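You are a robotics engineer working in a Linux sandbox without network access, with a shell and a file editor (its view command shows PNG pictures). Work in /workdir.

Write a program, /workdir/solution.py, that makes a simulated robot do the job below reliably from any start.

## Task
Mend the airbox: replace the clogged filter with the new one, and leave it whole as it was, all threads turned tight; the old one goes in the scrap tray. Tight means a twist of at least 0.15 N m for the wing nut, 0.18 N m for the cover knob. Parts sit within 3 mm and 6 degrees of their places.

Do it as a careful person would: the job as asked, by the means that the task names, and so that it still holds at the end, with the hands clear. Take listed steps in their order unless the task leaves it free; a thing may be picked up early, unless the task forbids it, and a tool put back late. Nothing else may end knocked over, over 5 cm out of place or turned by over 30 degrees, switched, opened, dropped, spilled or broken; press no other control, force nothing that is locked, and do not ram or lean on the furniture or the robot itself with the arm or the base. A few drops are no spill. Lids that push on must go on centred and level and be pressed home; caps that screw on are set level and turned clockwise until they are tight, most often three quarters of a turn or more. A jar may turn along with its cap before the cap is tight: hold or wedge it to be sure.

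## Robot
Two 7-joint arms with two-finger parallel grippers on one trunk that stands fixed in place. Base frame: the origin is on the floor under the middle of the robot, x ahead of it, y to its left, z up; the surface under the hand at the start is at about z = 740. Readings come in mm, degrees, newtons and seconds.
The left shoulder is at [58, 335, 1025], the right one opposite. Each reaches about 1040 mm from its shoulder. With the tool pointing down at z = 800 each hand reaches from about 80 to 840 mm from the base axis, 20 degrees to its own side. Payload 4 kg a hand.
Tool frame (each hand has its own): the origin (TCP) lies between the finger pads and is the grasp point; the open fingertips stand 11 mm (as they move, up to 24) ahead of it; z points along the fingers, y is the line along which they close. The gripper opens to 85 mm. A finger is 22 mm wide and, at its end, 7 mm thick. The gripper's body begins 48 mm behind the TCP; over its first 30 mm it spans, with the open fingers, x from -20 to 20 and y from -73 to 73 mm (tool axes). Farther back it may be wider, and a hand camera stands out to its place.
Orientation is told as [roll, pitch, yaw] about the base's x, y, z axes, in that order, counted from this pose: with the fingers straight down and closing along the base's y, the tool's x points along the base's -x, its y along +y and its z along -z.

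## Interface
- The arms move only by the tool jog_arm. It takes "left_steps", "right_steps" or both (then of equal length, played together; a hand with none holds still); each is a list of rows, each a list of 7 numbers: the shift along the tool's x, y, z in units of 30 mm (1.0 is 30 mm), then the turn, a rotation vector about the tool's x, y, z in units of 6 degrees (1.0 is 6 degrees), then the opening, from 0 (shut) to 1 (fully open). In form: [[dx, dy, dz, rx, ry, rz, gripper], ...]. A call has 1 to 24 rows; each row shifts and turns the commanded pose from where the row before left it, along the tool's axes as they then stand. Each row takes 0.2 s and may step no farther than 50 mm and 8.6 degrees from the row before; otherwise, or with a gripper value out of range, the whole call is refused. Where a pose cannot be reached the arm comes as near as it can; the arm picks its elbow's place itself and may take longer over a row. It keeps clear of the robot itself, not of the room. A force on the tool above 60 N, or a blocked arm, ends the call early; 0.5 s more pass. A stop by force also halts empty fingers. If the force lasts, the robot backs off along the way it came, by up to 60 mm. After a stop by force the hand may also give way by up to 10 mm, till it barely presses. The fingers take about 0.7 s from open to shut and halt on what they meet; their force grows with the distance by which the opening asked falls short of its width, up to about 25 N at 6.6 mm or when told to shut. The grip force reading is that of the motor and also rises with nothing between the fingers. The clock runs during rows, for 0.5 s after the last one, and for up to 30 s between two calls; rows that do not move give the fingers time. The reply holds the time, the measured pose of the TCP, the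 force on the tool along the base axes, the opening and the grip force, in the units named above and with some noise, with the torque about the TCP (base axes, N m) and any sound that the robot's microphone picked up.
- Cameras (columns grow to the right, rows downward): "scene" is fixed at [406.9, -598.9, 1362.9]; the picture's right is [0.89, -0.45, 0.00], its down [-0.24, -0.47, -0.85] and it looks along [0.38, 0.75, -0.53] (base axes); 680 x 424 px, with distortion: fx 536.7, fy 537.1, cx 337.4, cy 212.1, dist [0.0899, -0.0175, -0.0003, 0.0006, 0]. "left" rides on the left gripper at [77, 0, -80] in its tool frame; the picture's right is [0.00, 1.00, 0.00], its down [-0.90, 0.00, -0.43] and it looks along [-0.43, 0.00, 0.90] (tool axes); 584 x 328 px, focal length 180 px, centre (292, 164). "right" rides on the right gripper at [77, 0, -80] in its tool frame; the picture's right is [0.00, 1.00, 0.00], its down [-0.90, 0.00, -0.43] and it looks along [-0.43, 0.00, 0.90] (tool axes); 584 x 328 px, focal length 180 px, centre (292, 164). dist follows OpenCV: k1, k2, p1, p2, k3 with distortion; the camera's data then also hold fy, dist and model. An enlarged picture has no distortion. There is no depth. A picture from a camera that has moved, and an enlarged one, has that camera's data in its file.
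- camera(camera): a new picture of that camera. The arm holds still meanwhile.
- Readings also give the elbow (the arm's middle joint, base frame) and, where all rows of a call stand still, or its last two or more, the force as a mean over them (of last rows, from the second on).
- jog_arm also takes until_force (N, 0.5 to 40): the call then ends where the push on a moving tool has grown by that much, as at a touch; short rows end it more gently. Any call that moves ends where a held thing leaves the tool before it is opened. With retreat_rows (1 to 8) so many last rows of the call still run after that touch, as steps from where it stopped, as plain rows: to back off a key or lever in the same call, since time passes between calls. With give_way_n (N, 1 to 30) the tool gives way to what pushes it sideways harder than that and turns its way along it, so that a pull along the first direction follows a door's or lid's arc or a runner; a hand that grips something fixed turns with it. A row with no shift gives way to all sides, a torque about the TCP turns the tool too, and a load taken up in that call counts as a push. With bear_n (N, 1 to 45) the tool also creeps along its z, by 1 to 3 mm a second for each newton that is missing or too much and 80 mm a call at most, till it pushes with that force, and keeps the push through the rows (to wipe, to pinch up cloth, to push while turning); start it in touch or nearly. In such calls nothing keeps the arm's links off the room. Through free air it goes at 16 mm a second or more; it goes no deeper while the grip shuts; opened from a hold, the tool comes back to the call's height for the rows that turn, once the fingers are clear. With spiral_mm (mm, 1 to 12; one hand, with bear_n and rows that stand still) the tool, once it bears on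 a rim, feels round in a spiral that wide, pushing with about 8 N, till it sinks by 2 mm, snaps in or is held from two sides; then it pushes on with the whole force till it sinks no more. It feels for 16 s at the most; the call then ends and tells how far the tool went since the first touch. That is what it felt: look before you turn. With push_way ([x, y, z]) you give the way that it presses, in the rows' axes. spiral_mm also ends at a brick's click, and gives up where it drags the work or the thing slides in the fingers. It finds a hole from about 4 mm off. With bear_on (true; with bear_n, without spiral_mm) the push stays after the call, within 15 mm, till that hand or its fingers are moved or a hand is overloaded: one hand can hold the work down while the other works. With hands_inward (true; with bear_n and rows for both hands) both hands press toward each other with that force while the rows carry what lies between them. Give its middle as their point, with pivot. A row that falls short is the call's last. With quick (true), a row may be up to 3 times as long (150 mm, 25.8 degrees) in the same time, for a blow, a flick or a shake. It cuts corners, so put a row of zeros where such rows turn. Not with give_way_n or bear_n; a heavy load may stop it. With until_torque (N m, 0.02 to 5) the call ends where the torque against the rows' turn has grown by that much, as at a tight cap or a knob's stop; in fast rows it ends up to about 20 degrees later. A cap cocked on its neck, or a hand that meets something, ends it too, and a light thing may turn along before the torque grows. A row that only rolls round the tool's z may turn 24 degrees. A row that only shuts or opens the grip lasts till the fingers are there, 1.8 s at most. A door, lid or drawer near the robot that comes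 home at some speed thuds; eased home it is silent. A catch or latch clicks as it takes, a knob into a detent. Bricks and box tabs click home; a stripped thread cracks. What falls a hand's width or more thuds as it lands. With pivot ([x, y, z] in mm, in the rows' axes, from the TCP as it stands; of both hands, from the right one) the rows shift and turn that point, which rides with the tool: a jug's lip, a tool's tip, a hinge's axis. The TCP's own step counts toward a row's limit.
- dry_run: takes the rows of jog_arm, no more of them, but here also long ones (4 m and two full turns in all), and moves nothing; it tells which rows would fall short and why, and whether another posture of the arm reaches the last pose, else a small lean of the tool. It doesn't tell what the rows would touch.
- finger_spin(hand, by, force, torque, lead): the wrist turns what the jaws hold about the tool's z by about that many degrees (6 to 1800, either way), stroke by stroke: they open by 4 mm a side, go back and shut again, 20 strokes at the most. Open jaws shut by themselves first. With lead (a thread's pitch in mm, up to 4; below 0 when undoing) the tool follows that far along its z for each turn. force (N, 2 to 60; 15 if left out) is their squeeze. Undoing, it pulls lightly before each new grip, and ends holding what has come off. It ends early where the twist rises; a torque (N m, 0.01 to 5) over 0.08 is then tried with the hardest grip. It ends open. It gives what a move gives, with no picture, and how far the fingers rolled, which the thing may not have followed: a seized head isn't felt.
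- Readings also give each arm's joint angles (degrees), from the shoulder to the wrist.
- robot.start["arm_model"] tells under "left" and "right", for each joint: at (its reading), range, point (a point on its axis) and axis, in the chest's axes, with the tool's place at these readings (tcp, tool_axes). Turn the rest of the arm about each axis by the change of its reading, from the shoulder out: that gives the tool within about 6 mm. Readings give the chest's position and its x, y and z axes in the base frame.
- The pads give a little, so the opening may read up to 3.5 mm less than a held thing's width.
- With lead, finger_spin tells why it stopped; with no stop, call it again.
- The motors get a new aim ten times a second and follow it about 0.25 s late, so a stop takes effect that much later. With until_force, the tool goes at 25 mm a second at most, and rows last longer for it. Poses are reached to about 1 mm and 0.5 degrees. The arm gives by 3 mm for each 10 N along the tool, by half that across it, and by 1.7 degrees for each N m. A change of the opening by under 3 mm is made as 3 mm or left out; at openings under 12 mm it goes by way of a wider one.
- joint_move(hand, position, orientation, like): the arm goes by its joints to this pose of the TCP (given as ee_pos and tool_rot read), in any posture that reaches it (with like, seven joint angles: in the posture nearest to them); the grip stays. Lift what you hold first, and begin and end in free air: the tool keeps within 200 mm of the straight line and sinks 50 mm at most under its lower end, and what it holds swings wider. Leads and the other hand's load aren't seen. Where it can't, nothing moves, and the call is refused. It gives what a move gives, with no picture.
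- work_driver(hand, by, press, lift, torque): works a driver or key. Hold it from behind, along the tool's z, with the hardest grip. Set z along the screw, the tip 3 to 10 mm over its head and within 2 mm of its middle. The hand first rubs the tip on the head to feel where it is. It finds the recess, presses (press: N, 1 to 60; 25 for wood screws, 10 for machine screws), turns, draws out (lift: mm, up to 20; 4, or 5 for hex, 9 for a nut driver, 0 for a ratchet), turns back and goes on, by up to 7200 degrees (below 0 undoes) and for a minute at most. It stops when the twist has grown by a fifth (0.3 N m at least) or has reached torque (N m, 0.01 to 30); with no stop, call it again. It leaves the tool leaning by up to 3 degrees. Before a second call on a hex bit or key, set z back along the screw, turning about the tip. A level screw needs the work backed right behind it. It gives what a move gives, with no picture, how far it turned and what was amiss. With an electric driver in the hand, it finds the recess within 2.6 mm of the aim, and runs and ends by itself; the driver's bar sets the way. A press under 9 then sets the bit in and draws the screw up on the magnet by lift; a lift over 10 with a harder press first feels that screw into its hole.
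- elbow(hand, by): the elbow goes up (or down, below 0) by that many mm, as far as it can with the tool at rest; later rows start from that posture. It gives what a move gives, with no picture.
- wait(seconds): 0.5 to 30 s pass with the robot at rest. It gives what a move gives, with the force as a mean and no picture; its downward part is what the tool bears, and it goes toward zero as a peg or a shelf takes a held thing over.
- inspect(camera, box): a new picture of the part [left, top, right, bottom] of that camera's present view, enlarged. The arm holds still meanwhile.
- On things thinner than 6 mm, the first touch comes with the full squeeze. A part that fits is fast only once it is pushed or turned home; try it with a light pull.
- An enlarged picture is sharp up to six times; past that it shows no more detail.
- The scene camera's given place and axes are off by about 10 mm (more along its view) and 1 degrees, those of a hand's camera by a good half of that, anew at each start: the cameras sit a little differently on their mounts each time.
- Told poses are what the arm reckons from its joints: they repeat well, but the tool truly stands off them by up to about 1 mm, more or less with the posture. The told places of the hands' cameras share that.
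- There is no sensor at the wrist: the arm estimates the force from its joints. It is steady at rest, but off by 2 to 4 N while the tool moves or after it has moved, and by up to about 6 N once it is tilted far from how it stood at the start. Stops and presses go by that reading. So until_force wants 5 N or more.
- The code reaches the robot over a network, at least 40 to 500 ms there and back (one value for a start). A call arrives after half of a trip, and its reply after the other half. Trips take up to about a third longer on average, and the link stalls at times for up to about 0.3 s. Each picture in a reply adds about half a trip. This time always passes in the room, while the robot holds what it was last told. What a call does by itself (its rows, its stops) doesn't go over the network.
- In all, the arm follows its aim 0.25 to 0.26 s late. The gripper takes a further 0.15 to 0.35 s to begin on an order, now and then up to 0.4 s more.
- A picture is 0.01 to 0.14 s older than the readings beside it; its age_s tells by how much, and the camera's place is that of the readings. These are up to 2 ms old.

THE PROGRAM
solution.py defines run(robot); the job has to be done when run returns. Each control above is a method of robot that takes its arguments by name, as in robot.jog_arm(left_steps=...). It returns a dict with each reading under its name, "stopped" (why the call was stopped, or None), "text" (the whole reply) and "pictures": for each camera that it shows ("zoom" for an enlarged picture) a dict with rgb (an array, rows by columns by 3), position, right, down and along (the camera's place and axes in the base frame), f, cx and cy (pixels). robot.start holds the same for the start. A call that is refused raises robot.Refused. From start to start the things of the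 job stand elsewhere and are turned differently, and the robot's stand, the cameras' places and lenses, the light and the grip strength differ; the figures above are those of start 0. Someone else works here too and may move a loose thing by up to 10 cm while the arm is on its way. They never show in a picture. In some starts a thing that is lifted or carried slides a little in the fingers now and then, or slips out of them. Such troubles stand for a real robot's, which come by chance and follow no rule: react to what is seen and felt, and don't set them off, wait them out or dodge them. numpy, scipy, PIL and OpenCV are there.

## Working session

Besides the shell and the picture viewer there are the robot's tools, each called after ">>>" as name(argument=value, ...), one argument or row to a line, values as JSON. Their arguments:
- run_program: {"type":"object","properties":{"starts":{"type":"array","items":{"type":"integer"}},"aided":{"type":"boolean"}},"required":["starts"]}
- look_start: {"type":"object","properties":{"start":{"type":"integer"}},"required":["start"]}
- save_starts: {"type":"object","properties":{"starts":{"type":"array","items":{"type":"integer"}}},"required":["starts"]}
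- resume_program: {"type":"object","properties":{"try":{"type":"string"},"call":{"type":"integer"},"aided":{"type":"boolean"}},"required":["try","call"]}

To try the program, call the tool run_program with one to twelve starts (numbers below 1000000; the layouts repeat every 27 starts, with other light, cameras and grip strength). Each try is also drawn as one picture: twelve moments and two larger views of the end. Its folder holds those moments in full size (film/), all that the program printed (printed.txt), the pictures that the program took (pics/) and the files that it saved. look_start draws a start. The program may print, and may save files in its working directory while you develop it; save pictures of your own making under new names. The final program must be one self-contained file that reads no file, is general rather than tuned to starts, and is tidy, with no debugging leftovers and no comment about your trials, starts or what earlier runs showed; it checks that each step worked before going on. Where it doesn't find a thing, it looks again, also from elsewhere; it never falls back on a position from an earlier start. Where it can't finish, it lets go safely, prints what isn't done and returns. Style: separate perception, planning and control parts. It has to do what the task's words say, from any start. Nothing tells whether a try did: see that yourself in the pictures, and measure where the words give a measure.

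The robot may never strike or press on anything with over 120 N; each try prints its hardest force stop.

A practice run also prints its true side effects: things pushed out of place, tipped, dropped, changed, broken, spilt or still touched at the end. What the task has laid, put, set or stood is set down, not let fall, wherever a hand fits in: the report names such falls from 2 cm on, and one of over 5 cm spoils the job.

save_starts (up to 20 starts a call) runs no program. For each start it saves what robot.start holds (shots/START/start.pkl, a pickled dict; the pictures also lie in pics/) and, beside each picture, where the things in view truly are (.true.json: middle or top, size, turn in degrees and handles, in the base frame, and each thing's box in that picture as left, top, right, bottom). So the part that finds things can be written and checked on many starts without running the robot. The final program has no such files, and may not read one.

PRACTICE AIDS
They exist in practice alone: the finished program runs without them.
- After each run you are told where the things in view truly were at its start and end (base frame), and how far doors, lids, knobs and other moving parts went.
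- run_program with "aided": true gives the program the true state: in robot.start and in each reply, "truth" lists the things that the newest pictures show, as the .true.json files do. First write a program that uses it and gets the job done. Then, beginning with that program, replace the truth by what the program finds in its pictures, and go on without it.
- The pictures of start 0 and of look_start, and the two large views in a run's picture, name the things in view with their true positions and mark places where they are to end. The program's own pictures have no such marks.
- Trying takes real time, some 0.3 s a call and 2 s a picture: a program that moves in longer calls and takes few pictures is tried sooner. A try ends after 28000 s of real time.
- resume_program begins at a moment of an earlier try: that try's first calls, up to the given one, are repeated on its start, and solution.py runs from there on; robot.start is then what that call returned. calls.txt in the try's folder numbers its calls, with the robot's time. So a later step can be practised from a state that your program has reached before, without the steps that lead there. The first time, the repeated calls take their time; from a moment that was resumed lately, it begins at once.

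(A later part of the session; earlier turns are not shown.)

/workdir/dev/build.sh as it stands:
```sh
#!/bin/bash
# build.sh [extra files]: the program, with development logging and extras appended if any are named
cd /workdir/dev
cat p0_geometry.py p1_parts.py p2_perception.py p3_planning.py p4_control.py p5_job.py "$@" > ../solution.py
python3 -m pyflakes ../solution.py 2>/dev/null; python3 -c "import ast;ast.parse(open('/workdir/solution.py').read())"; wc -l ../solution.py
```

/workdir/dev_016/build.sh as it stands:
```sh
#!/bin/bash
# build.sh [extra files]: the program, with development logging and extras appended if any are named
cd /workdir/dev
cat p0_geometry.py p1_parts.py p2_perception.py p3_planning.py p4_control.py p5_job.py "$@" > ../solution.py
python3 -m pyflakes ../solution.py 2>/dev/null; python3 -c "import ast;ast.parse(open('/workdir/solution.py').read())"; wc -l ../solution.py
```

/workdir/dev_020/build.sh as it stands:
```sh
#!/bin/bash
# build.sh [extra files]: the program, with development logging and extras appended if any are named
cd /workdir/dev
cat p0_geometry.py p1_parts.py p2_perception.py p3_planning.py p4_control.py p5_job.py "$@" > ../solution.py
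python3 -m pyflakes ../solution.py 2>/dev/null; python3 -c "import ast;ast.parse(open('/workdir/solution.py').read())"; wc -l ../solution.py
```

```bash
cd /workdir/dev; sed -n 305,346p p5_job.py; cat p3_planning.py
```

```text
    def stands_free(self, arm, part, pose):
        return (pose[2, 3] < TABLE + 3.5 and arm.reach.distance(xy_of(pose)) < UPRIGHT_REACH
                and values_at(self.table.room(without=part), xy_of(pose)) > part.radius
                and best_grasp(self.table.tops(without=part), arm.reach, part, pose)[0] < 1.3)

    def viewpoints(self, centre):
        """Where to look from, as (place, roll): all round the centre first, then all over the table."""
        places = GRID[20::36, 20::36][self.table.bare[20::36, 20::36]]
        places = [xy for xy in places if any(320 < arm.reach.distance(xy) < 760 for arm in self.arms)]
        places.sort(key=lambda xy: length(xy - centre))
        return [(centre, roll) for roll in (0, 115, -115, 55)] + [(xy, roll) for roll in (-60, 60) for xy in places]

    def search(self, part, centre):
        """The pose of a part that may lie anywhere and anyhow."""
        for xy, roll in self.viewpoints(centre):
            arm = self.arm_near(xy)
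            self.make_room_for(arm)
            arm.open(FULL_OPENING)
            self.hand_over(arm, xy, LOOKOUT + part.radius / 2, roll)
            view, others = arm.sharp_view(), self.table.solids()
            found = candidates(view, part, self.table.spots(part, xy, 190), part.rests, others)
            starts = [rocked(view, part, pose, others) for _, pose in best_apart(
                [(merit, pose) for merit, pose in found if self.table.has_room_for(part, pose)], 25, 3.0)]
            sightings = [fit(view, part, start, start, LOOSE, others) for start in starts]
            found = [(s.share, s.pose) for s in sightings if believable(s, others)
                     and self.table.has_room_for(part, s.pose)]
            for _, guess in best_apart(found, 2, 3.0):
                pose = self.confirm(part, guess)
                if pose is not None:
                    return pose
        raise Trouble(f'the {part.name} is lost')

    def confirm(self, part, guess):
        """The pose on which close looks from three sides agree; or None."""
        arm = self.arm_near(part.place_at(guess))
        self.make_room_for(arm)
        sightings, others = [], self.table.solids()
        for looks, roll in enumerate((0, 110, -110, -55, 55), 1):
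            self.hand_over(arm, part.place_at(guess), apply(guess, part.corners)[:, 2].max() + 60, roll)
            view = arm.close_view(apply(guess, part.middle), 1.2 * max(part.radius, length(part.middle)) + 16)
            sighting = locate(view, part, guess, 14, LOOSE, others, within=6)
            if sighting:
# ======================================================================================================================
# Planning
# ======================================================================================================================

WRIST = 310.0               # from the TCP up to the middle of the wrist
STRETCH = 722.0             # the farthest that the wrist may be from the shoulder
FOLD = 310.0                # the nearest
MAX_LEAN = 60.0             # of the hand from the upright
UPRIGHT_REACH = 690.0       # how far from the shoulder the hand can work without leaning
MAX_ROLL = 130.0            # how far the hand may turn from the middle of its last joint's range
WING_GAP = 23.0             # the opening at which the fingertips stand on the wings of the nut
WORK_WIDTH = 1280.0         # of the part of the table that is used, with the airbox in its middle
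CELL = 5.0
GRID_CORNER = np.array([0.0, -1000.0])
GRID = np.stack(np.meshgrid(np.arange(240), np.arange(400), indexing='ij'), axis=-1) * CELL + GRID_CORNER


class Reach:
    """What one arm can do with its hand pointing down."""

    def __init__(self, shoulder):
        self.shoulder = shoulder

    def distance(self, xy):
        return np.linalg.norm(np.asarray(xy) - self.shoulder[:2], axis=-1)

    def yaw_for(self, xy, roll):
        """The hand's yaw here at which its last joint stands so far from the middle of its range."""
        return bearing(xy - self.shoulder[:2]) + 180 + roll

    def roll(self, hand):
        return wrap(yaw_of(hand) - self.yaw_for(xy_of(hand), 0))

    def stretch(self, hand):
        return length(apply(hand, [0, 0, WRIST]) - self.shoulder)

    def suits(self, hand):
        return abs(self.roll(hand)) <= MAX_ROLL and FOLD < self.stretch(hand) < STRETCH

    def leaned(self, hand):
        """The pose, leaned about the TCP toward the shoulder if the wrist would be out of reach."""
        outward = heading(bearing(xy_of(hand) - self.shoulder[:2]))
        lean = turn([0.25 * outward[1], -0.25 * outward[0], 0])
        for _ in range(160):
            if self.stretch(hand) <= STRETCH:
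                break
            hand = frame(hand[:3, 3], lean @ hand[:3, :3])
        return hand

    def line(self, start, roll, goal, step):
        """Poses on the straight way from the start, where the wrist has this roll; it never turns past its stop."""
        yaws = self.yaw_for(xy_of(start), roll), self.yaw_for(xy_of(goal), self.roll(goal))
        leans = [Rotation.from_matrix(pose[:3, :3] @ turn([0, 0, -yaw])).as_rotvec(degrees=True)
                 for pose, yaw in zip((start, goal), yaws)]
        count = max(1, math.ceil(length(goal[:3, 3] - start[:3, 3]) / step),
                    math.ceil(math.hypot(yaws[1] - yaws[0], length(leans[1] - leans[0])) / 7.5))
        return [self.leaned(frame(start[:3, 3] + share * (goal[:3, 3] - start[:3, 3]),
                                  turn(leans[0] + share * (leans[1] - leans[0]))
                                  @ turn([0, 0, yaws[0] + share * (yaws[1] - yaws[0])])))
                for share in np.arange(1, count + 1) / count]


def hand_points(opening):
    """Points on the underside of the hand, its camera and its wrist, in the hand's frame."""
    tip = fingertip(opening)
    fingers = [(x, side * (opening / 2 + y), tip + z) for side in (-1, 1) for x in (-11.5, 11.5)
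               for y, z in ((0, 0), (9, 0), (15, 25), (34, 35))]
    body = [(x, y, 48) for x in (-22, 22) for y in np.linspace(-75, 75, 9)]
    camera = [(x, y, 60) for x in (-98, -80, -62) for y in (-18, 0, 18)]
    return np.vstack([fingers, body, camera, circle(45, 70), *(circle(68, z) for z in np.arange(76, WRIST + 50, 40))])


def hull_points(part):
    """Points that cover a part's underside and its corners, in its own frame."""
    outline = part.corners[ConvexHull(part.corners[:, :2]).vertices, :2]
    rim = along_line(lifted(outline, 0), 12)[0]
    return np.vstack([rim * share for share in (1, 0.7, 0.35)] + [np.zeros((1, 3)), part.corners])


def cells_of(xy):
    return np.clip(np.round((xy - GRID_CORNER) / CELL), 0, np.array(GRID.shape[:2]) - 1).astype(np.int32)


def values_at(grid, points):
    cells = cells_of(np.asarray(points)[..., :2])
    return grid[cells[..., 0], cells[..., 1]]


def clearance(mask):
    """For each cell, how far it is to the nearest one outside the mask."""
    return ndimage.distance_transform_edt(mask) * CELL


class Table:
    """A map of the table: where it is bare, where the known things stand, and what else stands on it."""

    def __init__(self):
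        self.poses = {}
        self.bare = np.zeros(GRID.shape[:2], bool)
        self.strange = np.zeros(GRID.shape[:2])
        self.from_edge = np.zeros(GRID.shape[:2])
        self.from_lanes = np.full(GRID.shape[:2], np.inf)

    def survey(self, views):
        """The table's front edge runs along the airbox. What is behind it, and neither wood nor known, may be tall."""
        points = lifted(GRID.reshape(-1, 2), TABLE)
        wood = sum(view.shows(points) & view.has_colour(points, 'wood') for view in views).reshape(GRID.shape[:2]) > 0
        wood = ndimage.binary_opening(ndimage.binary_closing(wood), iterations=2)
        labels, _ = ndimage.label(wood | (clearance(self.known_heights() == 0) <= 25))
        joined = labels == values_at(labels, xy_of(self.poses[BASE]))
        along, back, _ = apply(inverse(self.poses[BASE]), points).T.reshape(3, *GRID.shape[:2])
        edge = np.median([back[joined & (np.abs(along - x) < 10)].min(initial=0) for x in range(-300, 301, 50)])
        behind_edge = back > edge
        self.bare = joined & behind_edge & (np.abs(along) < WORK_WIDTH / 2)
        strange = ndimage.binary_opening(behind_edge & ~self.bare, iterations=2)
        self.strange = np.where(strange, np.minimum(20 + 2.5 * clearance(strange), 270), 0)
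        self.from_edge = clearance(behind_edge)

    def keep_free(self, start, goal):
        """Note a lane along which a filter is to be carried."""
        lane = np.zeros(GRID.shape[:2], bool)
        lane[tuple(cells_of(np.linspace(start, goal, 200)).T)] = True
        self.from_lanes = np.minimum(self.from_lanes, clearance(~lane))

    def known_heights(self, without=None):
        heights = np.zeros(GRID.shape[:2])
        for part, pose in self.poses.items():
            for solid in part.solids if part is not without else ():
                corners = apply(pose, solid)
                covered = np.zeros(heights.shape, np.uint8)
                cv2.fillConvexPoly(covered, cv2.convexHull(cells_of(corners[:, :2])[:, ::-1].copy()), 1)
                heights = np.maximum(heights, covered * (corners[:, 2].max() - TABLE))
        return heights

    def tops(self, without=None, margin=10):
        """The z of the tallest thing within the margin of each cell; far below the table where there is none."""
        heights = np.maximum(self.known_heights(without), self.strange)
        heights = ndimage.maximum_filter(heights, 1 + 2 * round(margin / CELL))
        return np.where(heights > 0, TABLE + heights, 0.0)

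    def room(self, without=None):
        """For each cell, how far the table is bare and free all round it."""
        return clearance(self.bare & (self.tops(without) == 0))

    def spots(self, part, centre, radius):
        """A raster of points round a centre, on whatever level a part could lie there."""
        spacing = 0.7 * part.radius + 14
        marks = np.arange(-(radius // spacing), radius // spacing + 1) * spacing
        places = np.array([(x, y) for x in marks for y in marks if math.hypot(x, y) <= radius]) + centre
        return np.column_stack([places, TABLE + values_at(ndimage.grey_opening(self.known_heights(), 3), places)])

    def block(self, xy, radius, z):
        """Note something unknown that the hand has felt."""
        self.strange = np.maximum(self.strange, (np.linalg.norm(GRID - xy, axis=2) < radius) * (z - TABLE))

    def solids(self, without=None):
        """The known things, as they hide another one from a camera."""
        things = [part for part in self.poses if part not in (without, TRAY)]
        if self.on_stud(without):
            things = [part for part in things if not self.on_stud(part)]
        return [planes for part in things for planes in part.planes_at(self.poses[part])] + self.stud_planes()

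    def has_room_for(self, part, pose):
        """Whether a part can be at this pose: not sunk into the table or into another thing."""
        inside = apply(pose, part.middle + (part.corners - part.middle) * [0.85, 0.85, 0.5])
        depths = [depth_in(planes, inside) for thing, place in self.poses.items() if thing is not part
                  for planes in thing.planes_at(place)]
        return (np.max([TABLE - inside[:, 2], *depths], axis=0) > 5).mean() < 0.15

    def stud_planes(self):
        return BASE.planes_at(self.poses[BASE])[-1:] if BASE in self.poses else []

    def on_stud(self, part):
        return {part, BASE} <= set(self.poses) and length(xy_of(self.poses[part]) - xy_of(self.poses[BASE])) < 12

    def in_tray(self, part):
        corners = apply(inverse(self.poses[TRAY]) @ self.poses[part], part.solids[0])
        return bool((np.abs(corners[:, :2]) < [80, 65]).all() and corners[:, 2].min() < 12)


def overlap(tops, points):
    """How far these points would have to rise to pass over everything."""
    return float((values_at(tops, points) - points[:, 2]).max())


def best_grasp(tops, reach, part, pose):
    """Of the ways to hold a part at this pose, the one with the most room; gives (cost, hand pose)."""
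    options = []
    points = hand_points(part.opening)
    for angle in np.arange(0, 360, part.period or 30):
        hand = pose @ nudge([0, 0, part.grip, 0, 0, angle])
        roll = abs(reach.roll(hand))
        if roll <= MAX_ROLL:
            crowding = max(0.0, overlap(tops, apply(reach.leaned(hand), points)) + 10)
            options.append((crowding + roll / 100, hand))
    return min(options, key=lambda option: option[0])


def stance(part, held, points):
    """How a hand that holds a part so had best put it down on a level at z = 0; gives (cost, the part's pose).

    It should be nearly upright, even if the fingertips then keep it a few mm off the level.
    """
    axis = np.cross(held[:3, 2] - [0.02, 0, 0], [0, 0, 1])
    options = [(np.inf, None)]
    for lean in np.linspace(min(tilt_of(held), MAX_LEAN), 0, 16):
        pose = part.laid(turn(axis * lean / max(length(axis), 1e-9)) @ held[:3, :3], np.zeros(2), 0)
        heights = apply(pose @ inverse(held), points)[:, 2]
        gap = max(0.0, 1 - heights.min())
        if gap < 9 and heights[points[:, 2] > 30].min() + gap > 6:
            options.append((tilt_of(pose) ** 2 / 70 + gap, moved(pose, dz=gap)))
    return min(options, key=lambda option: option[0])


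def pinch_poses(part, pose):
    """Hand poses round each of a part's pinches, with its point 12 mm up the pads; gives (cost, width, hand).

    Where a pinch is a little aslant, the jaws may also close on the level.
    """
    for point, span in part.pinches:
        span = pose[:3, :3] @ span
        slant = float(abs(span[2])) / length(span)
        ways = [(0.0, span)] * (slant < 0.7) + [(40 * slant, span * [1, 1, 0])] * (0.05 < slant < 0.45)
        for (cost, half), sign in itertools.product(ways, (-1, 1)):
            width, closing = 2 * length(half), sign * half / length(half)
            sideways = np.array([closing[1], -closing[0], 0]) / length(closing[:2])
            over = frame(apply(pose, point), np.column_stack([sideways, closing, np.cross(sideways, closing)]))
            for lean, x in itertools.product(np.arange(-52.5, 53, 7.5), (-7, 0, 7)):
                hand = over @ nudge([0, 0, 0, 0, lean, 0]) @ nudge([x, 0, -fingertip(width) - 12, 0, 0, 0])
                yield cost + abs(x) / 2 + width / 2, width, hand


def pinches(table, reach, part, pose):
    """Ways to take a part however it lies and to stand it up, the best first; each is (width, hand, stance)."""
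    tops = np.maximum(table.tops(without=part, margin=5), TABLE)
    body = np.vstack([hull_points(part), *(points for points, _ in part.samples)])
    options = []
    for cost, width, hand in pinch_poses(part, pose):
        opening = min(width + 12, FULL_OPENING)
        points = np.vstack([hand_points(width), hand_points(opening)])
        shallow = np.clip((overlap(tops, apply(hand, points)) + 0.7) / hand[2, 2], 0, 9)
        hand = hand @ nudge([0, 0, shallow, 0, 0, 0])
        crowding = max(0.0, overlap(tops, apply(hand, points)))
        held = inverse(hand) @ pose
        if not reach.suits(hand) or apply(hand, points)[:, 2].min() < TABLE:
            continue
        if any(depth_in(planes_of(solid), apply(held, body)).max() > 0 for solid in finger_solids(opening)):
            continue
        stance_cost, standing = stance(part, held, points)
        if standing is not None:
            leans = tilt_of(hand) + tilt_of(standing @ inverse(held))
            cost += stance_cost + 0.2 * leans + 8 * crowding + shallow ** 2 / 5 + abs(reach.roll(hand)) / 30
            options.append((cost, width, hand, standing))
    return [option[1:] for option in sorted(options, key=lambda option: option[0])]


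def wing_press(table, reach, pose):
    """The hand's pose with its fingertips on the wings of the nut, which lies on its side; None if there's no room."""
    way, tops = bearing(pose[:2, 2]), table.tops(without=NUT, margin=5)
    hands = [level_pose(xy_of(pose) + 23 * heading(way), NUT.foot_at(pose) + 2 - fingertip(WING_GAP), way + angle)
             for angle in (0, 180)]
    hands = [hand for hand in hands if reach.suits(hand) and overlap(tops, apply(hand, hand_points(WING_GAP))) < 2]
    return min(hands, key=lambda hand: abs(reach.roll(hand)), default=None)


def free_spots(table, part, reaches, near):
    """Places on the bare table for a part, within reach of these arms and off the lanes if may be; the best first."""
    room = table.room(without=part)
    for margin, farthest in ((35, 650), (20, 650), (10, UPRIGHT_REACH)):
        usable = (room > part.radius + margin) & (table.from_edge > part.radius + 20 + margin)
        for reach in reaches:
            usable &= (reach.distance(GRID) > 340) & (reach.distance(GRID) < farthest)
        spots = GRID[::3, ::3][usable[::3, ::3]]
        costs = (np.linalg.norm(spots - near, axis=1) - 1.5 * np.minimum(values_at(room, spots), part.radius + 60)
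                 - np.minimum(values_at(table.from_edge, spots), 130))
        if part in STACK:
            costs += 3 * np.maximum(part.radius + 60 - values_at(table.from_lanes, spots), 0)
        yield from spots[np.argsort(costs)[:150]]
    raise Trouble(f'there is no room on the table for the {part.name}')


def free_place(table, part, reaches, near):
    """A level pose on the bare table for a part, where each of these arms has room to take it again."""
    tops = table.tops(without=part)
    for spot in free_spots(table, part, reaches, near):
        for roll in (0, 45, -45, 90):
            pose = level_pose(spot, TABLE, reaches[0].yaw_for(spot, roll))
            if all(best_grasp(tops, reach, part, pose)[0] < 1.3 for reach in reaches):
                return pose


def standing_places(table, reach, part, standing, held, points):
    """Hand poses, the best first, that put a held part down on the bare table in this stance."""
    tops = table.tops()
    for spot in free_spots(table, part, [reach], xy_of(table.poses[BASE])):
        hands = [level_pose(spot, TABLE, yaw) @ standing @ inverse(held) for yaw in range(0, 360, 15)]
        hands = [hand for hand in hands if reach.suits(hand) and overlap(tops, apply(hand, points)) < -10]
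        yield from sorted(hands, key=lambda hand: abs(reach.roll(hand)) + reach.stretch(hand))[:2]


def lowest_z(tops, hand, points):
    """The lowest z at which these points of the hand, or of its load, pass over everything."""
    return hand[2, 3] + overlap(tops, apply(hand, points)) + 8


def route(tops, reach, start, roll, goal, points):
    """The corners of a way for the hand: straight if that is clear, else up, over and down."""
    if all(lowest_z(tops, pose, points) <= pose[2, 3] for pose in reach.line(start, roll, goal, 10)):
        return [goal]
    z = min(start[2, 3], goal[2, 3])
    level = reach.line(at_height(start, z), roll, at_height(goal, z), 10)
    z = min(max(z, *(lowest_z(tops, pose, points) for pose in level)), TABLE + 320)
    corners = [at_height(start, z)] if z > start[2, 3] + 1 else []
    return corners + ([at_height(goal, z)] if z > goal[2, 3] + 1 else []) + [goal]


def turning_point(table, reach, part, start, goal):
    """The place between two others by way of which a carried part stays longest over the bare table."""
    cramped = table.room() < part.radius + 10

    def cost(spot):
        return (1 + 3 * values_at(cramped, along_line(np.array([start, spot, goal, spot]), 10)[0])).sum()

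    spots = GRID[::6, ::6].reshape(-1, 2)
    spots = spots[(np.linalg.norm(spots - (start + goal) / 2, axis=1) < 200)
                  & (reach.distance(spots) > 320) & (reach.distance(spots) < UPRIGHT_REACH)]
    return min([(start + goal) / 2, *spots], key=cost)


def low_route(table, reach, part, start, goal, points):
    """The corners of a way for a hand with a load, which should never be higher over the table than it has to be."""
    tops = np.maximum(table.tops(), TABLE + 15)
    spot = turning_point(table, reach, part, xy_of(start), xy_of(goal))
    z = min(start[2, 3], goal[2, 3])
    middle = level_pose(spot, z, reach.yaw_for(spot, (reach.roll(start) + reach.roll(goal)) / 2))
    poses = [start, *reach.line(at_height(start, z), reach.roll(start), middle, 20),
             *reach.line(middle, reach.roll(middle), at_height(goal, z), 20)]
    heights = ndimage.maximum_filter1d([min(lowest_z(tops, pose, points), TABLE + 320) for pose in poses], 3)
    heights[0], heights[-1] = max(heights[0], start[2, 3]), max(heights[-1], goal[2, 3])
    return [at_height(pose, height) for pose, height in zip(poses, heights)] + [goal]
```

```bash
cd /workdir/dev; cat p4_control.py; cat dbg.py; cat cl.sh
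```

```text
# ======================================================================================================================
# Control
# ======================================================================================================================

TO_TOOL = np.array([-1 / 30, 1 / 30, -1 / 30, -1 / 6, 1 / 6, -1 / 6])   # from steps in the hand's frame to a row


class Arm:
    """One arm with its gripper and its camera."""

    def __init__(self, robot, side, readings):
        self.robot, self.side, self.readings = robot, side, readings
        self.sign = 1 if side == 'left' else -1
        self.reach = Reach(np.array(readings['chest position']) + [58, 335 * self.sign, 0])
        self.opening = FULL_OPENING
        self.load = None                # the part that it holds
        self.held = np.eye(4)           # that part's pose in the hand's frame
        self.span = 0.0                 # and its width between the pads
        self.offsets = []               # of the hand's place by its camera from its place by the readings
        self.camera_error = np.eye(4)
        self.tint = None
        view = self.wide_view()
        self.tint, self.focal, self.size = table_tint(view.rgb), view.focal, np.array(view.rgb.shape[1::-1])
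        self.aim = self.pose            # where it has been told to be

    # ---- Readings ----------------------------------------------------------------------------------------------------

    def reading(self, name):
        return self.readings[f'{self.side}_{name}']

    @property
    def pose(self):
        return frame(self.reading('ee_pos') + np.median(self.offsets, axis=0),
                     Rotation.from_euler('xyz', self.reading('tool_rot'), degrees=True).as_matrix())

    @property
    def load_pose(self):
        return self.pose @ self.held

    @property
    def load_height(self):
        return self.load_pose[2, 3] - TABLE

    @property
    def points(self):
        """Points on the underside of the hand and of its load, in the hand's frame."""
        return np.vstack([hand_points(self.width), *([apply(self.held, hull_points(self.load))] if self.load else [])])

    @property
    def roll(self):
        """How far the hand is turned from the middle of its range; the last joint tells which way round."""
        joint = -self.sign * self.reading('joint angles')[6]
        return joint + wrap(self.reach.roll(self.aim) - joint)

    @property
    def wound_up(self):
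        """Whether the shoulder is turned so far round that it may come to a stop, or the wrist has flipped over."""
        joints = self.reading('joint angles')
        return max(abs(joints[0]), abs(joints[2]), abs(joints[4])) > 105 or joints[5] < -30

    @property
    def width(self):
        return self.reading('gripper_width')

    @property
    def twist(self):
        """The torque about the upright against a clockwise turn; it has to be read at rest."""
        return self.reading('moment')[2]

    def wide_view(self):
        return self.view_of(self.robot.camera(camera=self.side)['pictures'][self.side])

    def sharp_view(self):
        """The middle of the wide view, pieced together from four enlarged pictures."""
        wide, high = map(int, self.size * 3 // 8)
        left, top = int(self.size[0]) // 2 - wide, int(self.size[1]) // 11
        tiles = [[self.robot.inspect(camera=self.side, box=[x, y, x + wide, y + high])['pictures']['zoom']
                  for x in (left, left + wide)] for y in (top, top + high)]
        return self.view_of({**tiles[0][0], 'rgb': np.vstack([np.hstack([t['rgb'] for t in row]) for row in tiles])})

    def close_view(self, point, radius):
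        """An enlarged picture of what lies within this radius of a point."""
        local = apply(inverse(self.pose @ CAMERA_MOUNT @ self.camera_error), point)
        depth = max(local[2], 30.0)
        half = np.clip(self.focal * radius / depth / self.size[1], 1 / 12, 1 / 2) * self.size
        middle = np.clip(self.size / 2 + self.focal * local[:2] / depth, half, self.size - half)
        box = [int(round(edge)) for edge in (*(middle - half), *(middle + half))]
        return self.view_of(self.robot.inspect(camera=self.side, box=box)['pictures']['zoom'])

    def view_of(self, picture):
        view = View(picture, self.camera_error, self.tint, self.width)
        self.offsets.append(np.clip(view.hand[:3, 3] - self.reading('ee_pos'), -2, 2))
        return view

    # ---- Moves; each tells whether a touch ended it ------------------------------------------------------------------

    def rows_for(self, steps):
        return {f'{self.side}_steps': [[*map(float, step * TO_TOOL), self.opening / FULL_OPENING] for step in steps]}

    def can_reach(self, goal):
        """Whether the hand gets to this pose from above, with some lean to spare."""
        lean = Rotation.from_matrix(goal[:3, :3] @ turn([0, 0, -yaw_of(goal)])).as_rotvec(degrees=True)
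        above = frame(goal[:3, 3] + [0, 0, 40], turn(0.08 * lean) @ goal[:3, :3])
        way = [*self.reach.line(self.aim, self.roll, upright(above), 100),
               *self.reach.line(upright(above), self.reach.roll(above), above, 100)]
        poses = [self.aim, *way[::-3][::-1], goal]
        steps = [steps_of(inverse(before) @ after) for before, after in zip(poses, poses[1:])]
        return 'fall short' not in self.robot.dry_run(**self.rows_for(steps))['text']

    def send(self, steps, rest=0, **options):
        """Play steps, given in the hand's frame, and some rows of rest."""
        steps = [*steps, *np.zeros((rest, 6))]
        for first in range(0, len(steps), 24):
            reply = self.robot.jog_arm(**self.rows_for(steps[first:first + 24]), **options)
            self.readings.update(reply)
            before = self.aim
            for step in steps[first:first + 24]:
                self.aim = self.aim @ nudge(step)
            if reply['stopped'] and 'until_force' in options:
                way = steps_of(inverse(before) @ self.aim)
                gone = steps_of(inverse(before) @ self.pose)
                self.aim = before @ nudge(way * (gone[:3] @ way[:3]) / max(way[:3] @ way[:3], 1e-6))
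            elif reply['stopped'] or 'bear_n' in options or 'out of reach' in reply['text']:
                self.aim = self.pose
            if self.load and self.width < self.span - 6:
                raise Mishap(self.load, 'left the fingers')
            if reply['stopped']:
                return True
        return False

    def play(self, poses, **options):
        """Go through these poses, a row for each; a turn that is too much for one row gets several."""
        steps = []
        for before, after in zip([self.aim, *poses], poses):
            step = steps_of(inverse(before) @ after)
            count = 1 if length(step[:5]) < 1e-6 else math.ceil(length(step[3:]) / 8.4) or 1
            between = [before @ nudge(step * row / count) for row in range(count + 1)]
            steps += [steps_of(inverse(a) @ b) for a, b in zip(between, between[1:])]
        return self.send(steps, **options)

    def move(self, goal, step=35.0, **options):
        return self.play(self.reach.line(self.aim, self.roll, goal, step), **options)

    def follow(self, corners, step):
        poses, roll = [self.aim], self.roll
        for corner in corners:
            if length(steps_of(inverse(poses[-1]) @ corner)) > 0.5:
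                poses += self.reach.line(poses[-1], roll, corner, step)
                roll = self.reach.roll(corner)
        return self.play(poses[1:])

    def shift(self, dz, step=20.0, **options):
        return self.move(moved(self.aim, dz=dz), step, **options)

    def unwind(self):
        """Bring the arm into its plain posture, elbow up, while the hand stays in its place, in free air."""
        xy, roll = xy_of(self.pose), float(np.clip(self.reach.roll(self.pose), -160, 160))
        plain = [-bearing(xy - self.reach.shoulder[:2]) * self.sign, 25, 0, 80, 0, 80, -roll * self.sign]
        self.readings.update(self.robot.joint_move(hand=self.side, position=self.reading('ee_pos'), like=plain,
                                                   orientation=[0, 0, wrap(self.reach.yaw_for(xy, roll))]))
        self.aim = self.pose

    def spun(self, angle, rate):
        """The poses of a turn about the hand's own axis, anticlockwise from above, by so many degrees a row."""
        count = max(1, math.ceil(abs(angle) / rate))
        return [self.aim @ nudge([0, 0, 0, 0, 0, angle * row / count]) for row in range(1, count + 1)]

    def settle(self, goal, within, point=(0, 0, 0)):
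        """Trim the hand's position until this point of it is where it would be at the goal."""
        self.aim = moved(self.aim, *(0.3 * (self.pose - self.aim)[:3, 3]))
        for _ in range(4):
            miss = apply(self.reach.leaned(goal), point) - apply(self.pose, point)
            if length(miss[:2]) < within and abs(miss[2]) < 1.0:
                break
            self.move(moved(self.aim, *(0.6 * miss)), rest=1)
        if length(miss) > 5:
            raise Trouble(f'the {self.side} arm cannot get to where it is needed')

    def lower(self, height, step):
        """Lower the held part to this height over the table; tells whether it came to rest on something before."""
        while self.load_height > height + 0.5:
            before = self.load_height
            if not self.shift(TABLE + height - (self.aim @ self.held)[2, 3], step, until_force=7):
                return self.load_height > height + 3
            if before - self.load_height < 1.0:
                return True
        return False

    # ---- The grip ----------------------------------------------------------------------------------------------------

    def open(self, opening):
        self.load = None
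        if abs(opening - self.opening) > 1:
            self.opening = opening
            self.send([], rest=2)

    def shut_on(self, part, span):
        self.opening, self.span = 0.0, span
        self.send([], rest=2)
        if not -4.5 < self.width - span < 2.0:
            raise Mishap(part, 'was missed by the fingers')
        self.load = part




# ---------------- development logging (not part of the final program) ----------------
import time as _time, traceback as _tb
from PIL import Image as _Image
_run, _locate, _reconcile = run, locate, reconcile
_state = {'n': 0, 'k': 0, 'truth': {}}
np.set_printoptions(suppress=True, linewidth=200)
import builtins as _b
_file = open('log.txt', 'w')
def _log(*a): _b.print(*a, file=_file, flush=True)
def print(*a):
    _log(*a)
    if not str(a[0]).startswith('done'): _b.print('#%d' % _state['n'], *[str(x)[:400 if 'Traceback' not in str(x) else 9000] for x in a])
def _show(p): return np.r_[p[:3, 3], Rotation.from_matrix(p[:3, :3]).as_euler('xyz', degrees=True)].round(2).tolist()
def _caller():
    return '>'.join(f.name for f in _tb.extract_stack()[:-2] if f.name not in ('run', '_run', '<module>', 'send', 'play', 'retry', 'call', '<genexpr>', 'feed') and 'solution' in f.filename)[-60:]
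class _Proxy:
    def __init__(s, r): s.r = r; s.start = r.start; s.Refused = r.Refused
    def __getattr__(s, name):
        def call(**k):
            rep = getattr(s.r, name)(**k); _state['n'] += 1
            for t in rep.get('truth', []) or []:
                if 'centre' in t: _state['truth'][t['name']] = t
            if name == 'jog_arm':
                side = 'left' if 'left_steps' in k else 'right'; rows = np.array(k[side + '_steps']); g = lambda n: rep[side + '_' + n]
                extra = [l for l in rep['text'].split('\n') if l and not l.startswith(('left_', 'right_', 'chest', 't:', 'truth'))]
                extra = [l for l in extra if l != rep['stopped'] and 'joints allow' not in l]
                _log('#%d t%.0f %s %s n%d d%s r%.0f g%.0f %s -> %s %s F%s Mz%.2f w%.1f J%s %s %s' % (_state['n'], rep['t'], side[0], _caller(), len(rows), (rows[:, :3].sum(0) * [-30, 30, -30]).round(1).tolist(), -6 * rows[:, 5].sum(), rows[-1, 6] * 85,
                    {a: b for a, b in k.items() if 'steps' not in a} or '', g('ee_pos'), g('tool_rot'), g('force'), g('moment')[2], g('gripper_width'), str(np.round(g('joint angles')).astype(int).tolist()).replace(' ',''), ('STOP ' + rep['stopped']) if rep['stopped'] else '', extra or ''))
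            elif name == 'joint_move': _log('#%d JOINT_MOVE' % _state['n'], k, rep[k['hand'] + '_joint angles']); _b.print('#%d joint move' % _state['n'])
            elif name == 'dry_run': _log('#%d DRY' % _state['n'], rep['text'][:160].replace('\n', ' '))
            return rep
        return call
def locate(view, part, guess, radius, spreads, others=(), within=90.0):
    s = _locate(view, part, guess, radius, spreads, others, within); allf = _state['allf'][:3]; b = s or (allf[0] if allf else None)
    name = {'cover': 'airbox cover'}.get(part.name, part.name); t = _state['truth'].get(name)
    _log('   LOC #%d %s %s %s shares %s col %s pose %s%s%s' % (_state['n'], _caller(), part.name, 'ok' if s else 'NONE', [round(a.share, 2) for a in allf], b and round(colour_share(view, part, b.pose, others), 2), b and _show(b.pose),
          ' inhand %s' % _show(inverse(view.hand) @ b.pose) if b and spreads[0] < 10 else '', ' TRUE %s %s %s %s' % (t['centre'][:2], t['foot_top_z'][0], t['yaw'], t['tilt']) if t else ''))
    _state['k'] += 1
    with open('loc%04d%s.pkl' % (_state['n'], 'k' * (part is KNOB)), 'wb') as f:
        import pickle; pickle.dump(dict(n=_state['n'], part=part.name, guess=guess, radius=radius, spreads=spreads, others=list(others), within=within, told=view.told, camera=view.camera, hand=view.hand, table=view.table, fingers=view.fingers, focal=view.focal, centre=view.centre, pose=b and b.pose, ok=bool(s), truth=t, jpg=cv2.imencode('.png', view.rgb)[1]), f)
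    return s
_fits_near, _send = fits_near, Arm.send
def fits_near(*a): _state['allf'] = _fits_near(*a); return _state['allf']
def send(self, *a, **k):
    try: return _send(self, *a, **k)
    finally:
        d = self.pose[:3, 3] - self.aim[:3, 3]; r = steps_of(inverse(self.aim) @ self.pose)[3:]
        _log('   ~ off', d.round(1).tolist(), r.round(1).tolist(), ('h %.1f' % self.load_height) if self.load else '')
Arm.send = send
def reconcile(sightings, *a):
    e, p, m = _reconcile(sightings, *a); _log('   CAL', _show(e), {k.name: (_show(v), apply(v, k.middle).round(1).tolist(), round(tilt_of(v))) for k, v in p.items()}, round(m, 2), 'TRUE', [_true(k) for k in p]); return e, p, m
def _true(part):
    t = _state['truth'].get({'cover': 'airbox cover'}.get(part.name, part.name)); return t and (t['centre'], t['yaw'], t['tilt'])
_survey = Table.survey
def _map(self, views):
    _survey(self, views); im = np.dstack([self.bare * 120, np.minimum(self.known_heights() * 2, 255), self.strange * .9]).astype(np.uint8); cv2.imwrite('map.png', im[::-1, ::-1])
Table.survey = _map
_sharp, _search = Arm.sharp_view, Job.search
def sharp_view(arm):
    view = _sharp(arm); job, part, centre = _state['search']
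    with open('search%04d.pkl' % _state['n'], 'wb') as f:
        import pickle; pickle.dump(dict(part=part.name, centre=centre, poses={k.name: v for k, v in job.poses.items()}, told=view.told, camera=view.camera, hand=view.hand, table=view.table, fingers=view.fingers, focal=view.focal, vcentre=view.centre, truth=_true(part), jpg=cv2.imencode('.png', view.rgb)[1]), f)
    return view
def search(job, part, centre): _state['search'] = job, part, centre; return _search(job, part, centre)
Arm.sharp_view, Job.search = sharp_view, search
def run(robot):
    t = _time.time()
    try: _run(_Proxy(robot))
    except Exception: print(_tb.format_exc())
    print('real seconds', round(_time.time() - t))
#!/bin/bash
# cl.sh RUN FROM TO [J]: very condensed log
./pr.sh $1 $4 | awk -v a=$2 -v b=$3 '{ if (match($0,/#[0-9]+/)) n=substr($0,RSTART+1,RLENGTH-1)+0; if (n>=a && n<=b) print }' | sed -E 's/recover>//; s/stand_up>stand_up>/su>/; s/search>search>//; s/set_down>set_down/sd/; s/lower_onto_stud>lower_onto_stud/los/; s/ t[0-9]+ / /; s/ n[0-9]+ d\[[^]]*\] r-?[0-9]+ / /; s/ Mz[-0-9.]*//; s/ ~ \[[^]]*\] \[[^]]*\]//; s/hand_over>go_over>go/ho/' | cut -c1-${W:-190}
```

```bash
cd /workdir/dev; ./build.sh dbg.py
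```

```text
1932 ../solution.py
```

>>> run_program(
  starts=[1,2,4,5,7,8,10,11,13,14,15,16],
  aided=true,
)

```text
start 1: the program ran to its end; ended at 576 s after 257 calls; force stops 0; side effects: none; picture: runs/027_start1/film.png
truly, at the start (base frame, mm): new filter middle [616.0, -230.0, 765.0], turned -17.0 degrees; airbox cover middle [650.0, 0.0, 819.0], turned -90.0 degrees; cover knob middle [650.0, 0.0, 878.0], turned -90.0 degrees; scrap tray top [635.0, 250.0, 744.0], turned -54.0 degrees; scrap tray middle [635.0, 250.0, 755.0], turned -54.0 degrees
truly, at the end (base frame, mm): new filter middle [634.0, -250.0, 765.0], turned 8.0 degrees; sealing plate middle [496.0, 216.0, 745.0], turned -81.0 degrees; airbox cover middle [509.0, -130.0, 789.0], turned -46.0 degrees; wing nut middle [524.0, 36.0, 749.0], turned -101.0 degrees; cover knob middle [524.0, 126.0, 750.0], turned 156.0 degrees; clogged filter middle [636.0, 252.0, 769.0], turned -53.0 degrees; scrap tray top [635.0, 250.0, 744.0], turned -54.0 degrees; scrap tray middle [635.0, 250.0, 755.0], turned -54.0 degrees
#248 stopping: there is no room on the table for the new filter
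#257 not done: fit the new filter; fit the sealing plate; fit the wing nut; fit the cover; fit the cover knob
#257 real seconds 759

start 2: the program ran to its end; ended at 1043 s after 511 calls; force stops 0; side effects: none; picture: runs/027_start2/film.png
truly, at the start (base frame, mm): new filter middle [496.0, -143.0, 765.0], turned -13.0 degrees; airbox cover middle [600.0, 0.0, 819.0], turned -90.0 degrees; cover knob middle [600.0, 0.0, 878.0], turned -90.0 degrees; scrap tray top [623.0, 206.0, 744.0], turned -119.0 degrees; scrap tray middle [623.0, 206.0, 755.0], turned -119.0 degrees
truly, at the end (base frame, mm): new filter middle [601.0, 0.0, 795.0], turned -90.0 degrees; airbox cover middle [601.0, 0.0, 819.0], turned -90.0 degrees; cover knob middle [600.0, 0.0, 878.0], turned -104.0 degrees; scrap tray middle [623.0, 206.0, 755.0], turned -119.0 degrees
#231 the new filter is not as it was; looking for it again
#511 real seconds 1471

start 4: the program ran to its end; ended at 1098 s after 545 calls; force stops 0; side effects: none; picture: runs/027_start4/film.png
truly, at the start (base frame, mm): new filter middle [648.0, -74.0, 765.0], turned -37.0 degrees; airbox cover middle [600.0, 100.0, 819.0], turned -90.0 degrees; cover knob middle [600.0, 100.0, 878.0], turned -90.0 degrees; scrap tray top [646.0, 369.0, 744.0], turned -110.0 degrees
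truly, at the end (base frame, mm): new filter middle [600.0, 100.0, 795.0], turned -90.0 degrees; airbox cover middle [600.0, 100.0, 819.0], turned -90.0 degrees; cover knob middle [600.0, 100.0, 878.0], turned -105.0 degrees; clogged filter middle [650.0, 374.0, 769.0], turned 64.0 degrees; scrap tray top [646.0, 369.0, 744.0], turned -110.0 degrees; scrap tray middle [646.0, 369.0, 755.0], turned -110.0 degrees
#218 the clogged filter left the fingers; looking for it again
#545 real seconds 1473

start 5: the program ran to its end; ended at 1020 s after 490 calls; force stops 0; side effects: none; picture: runs/027_start5/film.png
truly, at the start (base frame, mm): new filter middle [472.0, -18.0, 765.0], turned 122.0 degrees; airbox cover middle [600.0, 0.0, 819.0], turned -90.0 degrees; cover knob middle [600.0, 0.0, 878.0], turned -90.0 degrees; scrap tray top [471.0, 183.0, 744.0], turned -83.0 degrees; scrap tray middle [471.0, 183.0, 755.0], turned -83.0 degrees
truly, at the end (base frame, mm): new filter middle [601.0, 0.0, 795.0], turned 90.0 degrees; airbox cover middle [600.0, 0.0, 819.0], turned -90.0 degrees; cover knob middle [600.0, 0.0, 878.0], turned -108.0 degrees; clogged filter middle [471.0, 185.0, 769.0], turned -82.0 degrees; scrap tray top [471.0, 183.0, 744.0], turned -83.0 degrees; scrap tray middle [471.0, 183.0, 755.0], turned -83.0 degrees
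#490 real seconds 1386

start 7: the program ran to its end; ended at 1174 s after 506 calls; force stops 0; side effects: none; picture: runs/027_start7/film.png
truly, at the start (base frame, mm): new filter middle [504.0, -309.0, 765.0], turned -148.0 degrees; airbox cover middle [650.0, -50.0, 819.0], turned -90.0 degrees; cover knob middle [650.0, -50.0, 878.0], turned -90.0 degrees; scrap tray top [729.0, 200.0, 744.0], turned -126.0 degrees
truly, at the end (base frame, mm): new filter middle [651.0, -49.0, 795.0], turned -90.0 degrees; airbox cover middle [649.0, -49.0, 819.0], turned -90.0 degrees; cover knob middle [650.0, -50.0, 878.0], turned -108.0 degrees; clogged filter middle [728.0, 199.0, 769.0], turned -126.0 degrees; scrap tray top [729.0, 200.0, 744.0], turned -126.0 degrees
#506 real seconds 1523

start 8: the program ran to its end; ended at 1038 s after 463 calls; force stops 0; side effects: none; picture: runs/027_start8/film.png
truly, at the start (base frame, mm): new filter middle [542.0, 5.0, 765.0], turned 167.0 degrees; airbox cover middle [650.0, 50.0, 819.0], turned -90.0 degrees; cover knob middle [650.0, 50.0, 878.0], turned -90.0 degrees; scrap tray top [608.0, 256.0, 744.0], turned -111.0 degrees; scrap tray middle [608.0, 256.0, 755.0], turned -111.0 degrees
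truly, at the end (base frame, mm): new filter middle [650.0, 49.0, 795.0], turned 90.0 degrees; airbox cover middle [651.0, 50.0, 819.0], turned -90.0 degrees; cover knob middle [650.0, 50.0, 878.0], turned 138.0 degrees; clogged filter middle [606.0, 253.0, 769.0], turned 69.0 degrees; scrap tray middle [608.0, 256.0, 755.0], turned -111.0 degrees
#463 real seconds 1366

start 10: the program ran to its end; ended at 1233 s after 636 calls; force stops 0; side effects: ac cover is still touched; picture: runs/027_start10/film.png
truly, at the start (base frame, mm): new filter middle [493.0, -169.0, 765.0], turned 26.0 degrees; airbox cover middle [600.0, -50.0, 819.0], turned -90.0 degrees; cover knob middle [600.0, -50.0, 878.0], turned -90.0 degrees; scrap tray top [468.0, 167.0, 744.0], turned -117.0 degrees; scrap tray middle [468.0, 167.0, 755.0], turned -117.0 degrees
truly, at the end (base frame, mm): new filter middle [600.0, -50.0, 795.0], turned 90.0 degrees; sealing plate middle [601.0, -50.0, 825.0], turned -95.0 degrees; airbox cover middle [731.0, -452.0, 818.0], turned 18.0 degrees; wing nut middle [600.0, -50.0, 839.0], turned -94.0 degrees; cover knob middle [616.0, -204.0, 750.0], turned 133.0 degrees; clogged filter middle [465.0, 165.0, 769.0], turned -117.0 degrees; scrap tray top [468.0, 167.0, 744.0], turned -117.0 degrees; scrap tray middle [468.0, 167.0, 755.0], turned -117.0 degrees; leaflet middle [938.0, -68.0, 873.0], turned -92.0 degrees
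#210 the clogged filter left the fingers; looking for it again
#436 the cover left the fingers; looking for it again
#479 the cover is not as it was; looking for it again
#575 the cover does not come to rest where it should; choosing another place
#583 the cover does not come to rest where it should; choosing another place
#591 the cover does not come to rest where it should; choosing another place
#599 the cover does not come to rest where it should; choosing another place
#608 the cover does not come to rest where it should; choosing another place
#617 the cover does not come to rest where it should; choosing another place
#625 the cover does not come to rest where it should; choosing another place
#633 the cover does not come to rest where it should; choosing another place
#636 stopping: there is no room on the table for the cover
#636 while letting go: there is no room on the table for the cover
#636 not done: fit the cover; fit the cover knob
#636 real seconds 1549

start 11: the program ran to its end; ended at 1088 s after 486 calls; force stops 0; side effects: none; picture: runs/027_start11/film.png
truly, at the start (base frame, mm): new filter middle [499.0, 40.0, 765.0], turned -176.0 degrees; airbox cover middle [650.0, 100.0, 819.0], turned -90.0 degrees; cover knob middle [650.0, 100.0, 878.0], turned -90.0 degrees; scrap tray top [644.0, 351.0, 744.0], turned -95.0 degrees; scrap tray middle [644.0, 351.0, 755.0], turned -95.0 degrees
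truly, at the end (base frame, mm): new filter middle [651.0, 100.0, 795.0], turned 90.0 degrees; airbox cover middle [651.0, 100.0, 819.0], turned -90.0 degrees; cover knob middle [650.0, 100.0, 878.0], turned -86.0 degrees; clogged filter middle [643.0, 351.0, 769.0], turned 85.0 degrees; scrap tray middle [644.0, 351.0, 755.0], turned -95.0 degrees
#486 real seconds 1377

start 13: the program ran to its end; ended at 1205 s after 575 calls; force stops 0; side effects: none; picture: runs/027_start13/film.png
truly, at the start (base frame, mm): new filter middle [611.0, -232.0, 765.0], turned 120.0 degrees; airbox cover middle [600.0, 0.0, 819.0], turned -90.0 degrees; cover knob middle [600.0, 0.0, 878.0], turned -90.0 degrees; scrap tray top [489.0, 236.0, 744.0], turned -82.0 degrees; scrap tray middle [489.0, 236.0, 755.0], turned -82.0 degrees
truly, at the end (base frame, mm): new filter middle [600.0, 0.0, 795.0], turned 90.0 degrees; airbox cover middle [600.0, 0.0, 819.0], turned -90.0 degrees; cover knob middle [600.0, 0.0, 878.0], turned -101.0 degrees; clogged filter middle [488.0, 239.0, 769.0], turned -82.0 degrees; scrap tray top [489.0, 236.0, 744.0], turned -82.0 degrees; scrap tray middle [489.0, 236.0, 755.0], turned -82.0 degrees
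#247 the new filter is not as it was; looking for it again
#575 real seconds 1545

start 14: the program ran to its end; ended at 1049 s after 492 calls; force stops 0; side effects: none; picture: runs/027_start14/film.png
truly, at the start (base frame, mm): new filter middle [446.0, -125.0, 765.0], turned 144.0 degrees; airbox cover middle [600.0, -50.0, 819.0], turned -90.0 degrees; cover knob middle [600.0, -50.0, 878.0], turned -90.0 degrees; scrap tray top [565.0, 195.0, 744.0], turned -83.0 degrees; scrap tray middle [565.0, 195.0, 755.0], turned -83.0 degrees
truly, at the end (base frame, mm): new filter middle [601.0, -50.0, 795.0], turned -90.0 degrees; airbox cover middle [599.0, -50.0, 819.0], turned -90.0 degrees; cover knob middle [600.0, -50.0, 878.0], turned -98.0 degrees; scrap tray top [565.0, 195.0, 744.0], turned -83.0 degrees; scrap tray middle [565.0, 195.0, 755.0], turned -83.0 degrees
#492 real seconds 1390

start 15: the program ran to its end; ended at 1772 s after 737 calls; force stops 0; side effects: none; picture: runs/027_start15/film.png
truly, at the start (base frame, mm): new filter middle [725.0, -233.0, 765.0], turned -72.0 degrees; airbox cover middle [650.0, 0.0, 819.0], turned -90.0 degrees; cover knob middle [650.0, 0.0, 878.0], turned -90.0 degrees; scrap tray top [761.0, 182.0, 744.0], turned -88.0 degrees
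truly, at the end (base frame, mm): new filter middle [650.0, -1.0, 795.0], turned -89.0 degrees; airbox cover middle [649.0, 1.0, 819.0], turned 91.0 degrees; cover knob middle [650.0, 0.0, 878.0], turned -103.0 degrees
#231 the clogged filter left the fingers; looking for it again
#344 the sealing plate was missed by the fingers; looking for it again
#369 the sealing plate left the fingers; looking for it again
#581 the cover did not go onto the stud; looking for it again
#603 the cover was in the way of the fingers; looking for it again
#737 real seconds 2532

start 16: the program ran to its end; ended at 1194 s after 577 calls; force stops 0; side effects: none; picture: runs/027_start16/film.png
truly, at the start (base frame, mm): new filter middle [579.0, -177.0, 765.0], turned 50.0 degrees; airbox cover middle [650.0, 0.0, 819.0], turned -90.0 degrees; cover knob middle [650.0, 0.0, 878.0], turned -90.0 degrees; scrap tray top [711.0, 240.0, 744.0], turned -78.0 degrees
truly, at the end (base frame, mm): new filter middle [650.0, -1.0, 795.0], turned -90.0 degrees; airbox cover middle [650.0, 0.0, 819.0], turned -90.0 degrees; cover knob middle [650.0, 0.0, 878.0], turned -113.0 degrees
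#264 the new filter left the fingers; looking for it again
#305 the sealing plate left the fingers; looking for it again
#329 the sealing plate left the fingers; looking for it again
#577 real seconds 1541
```

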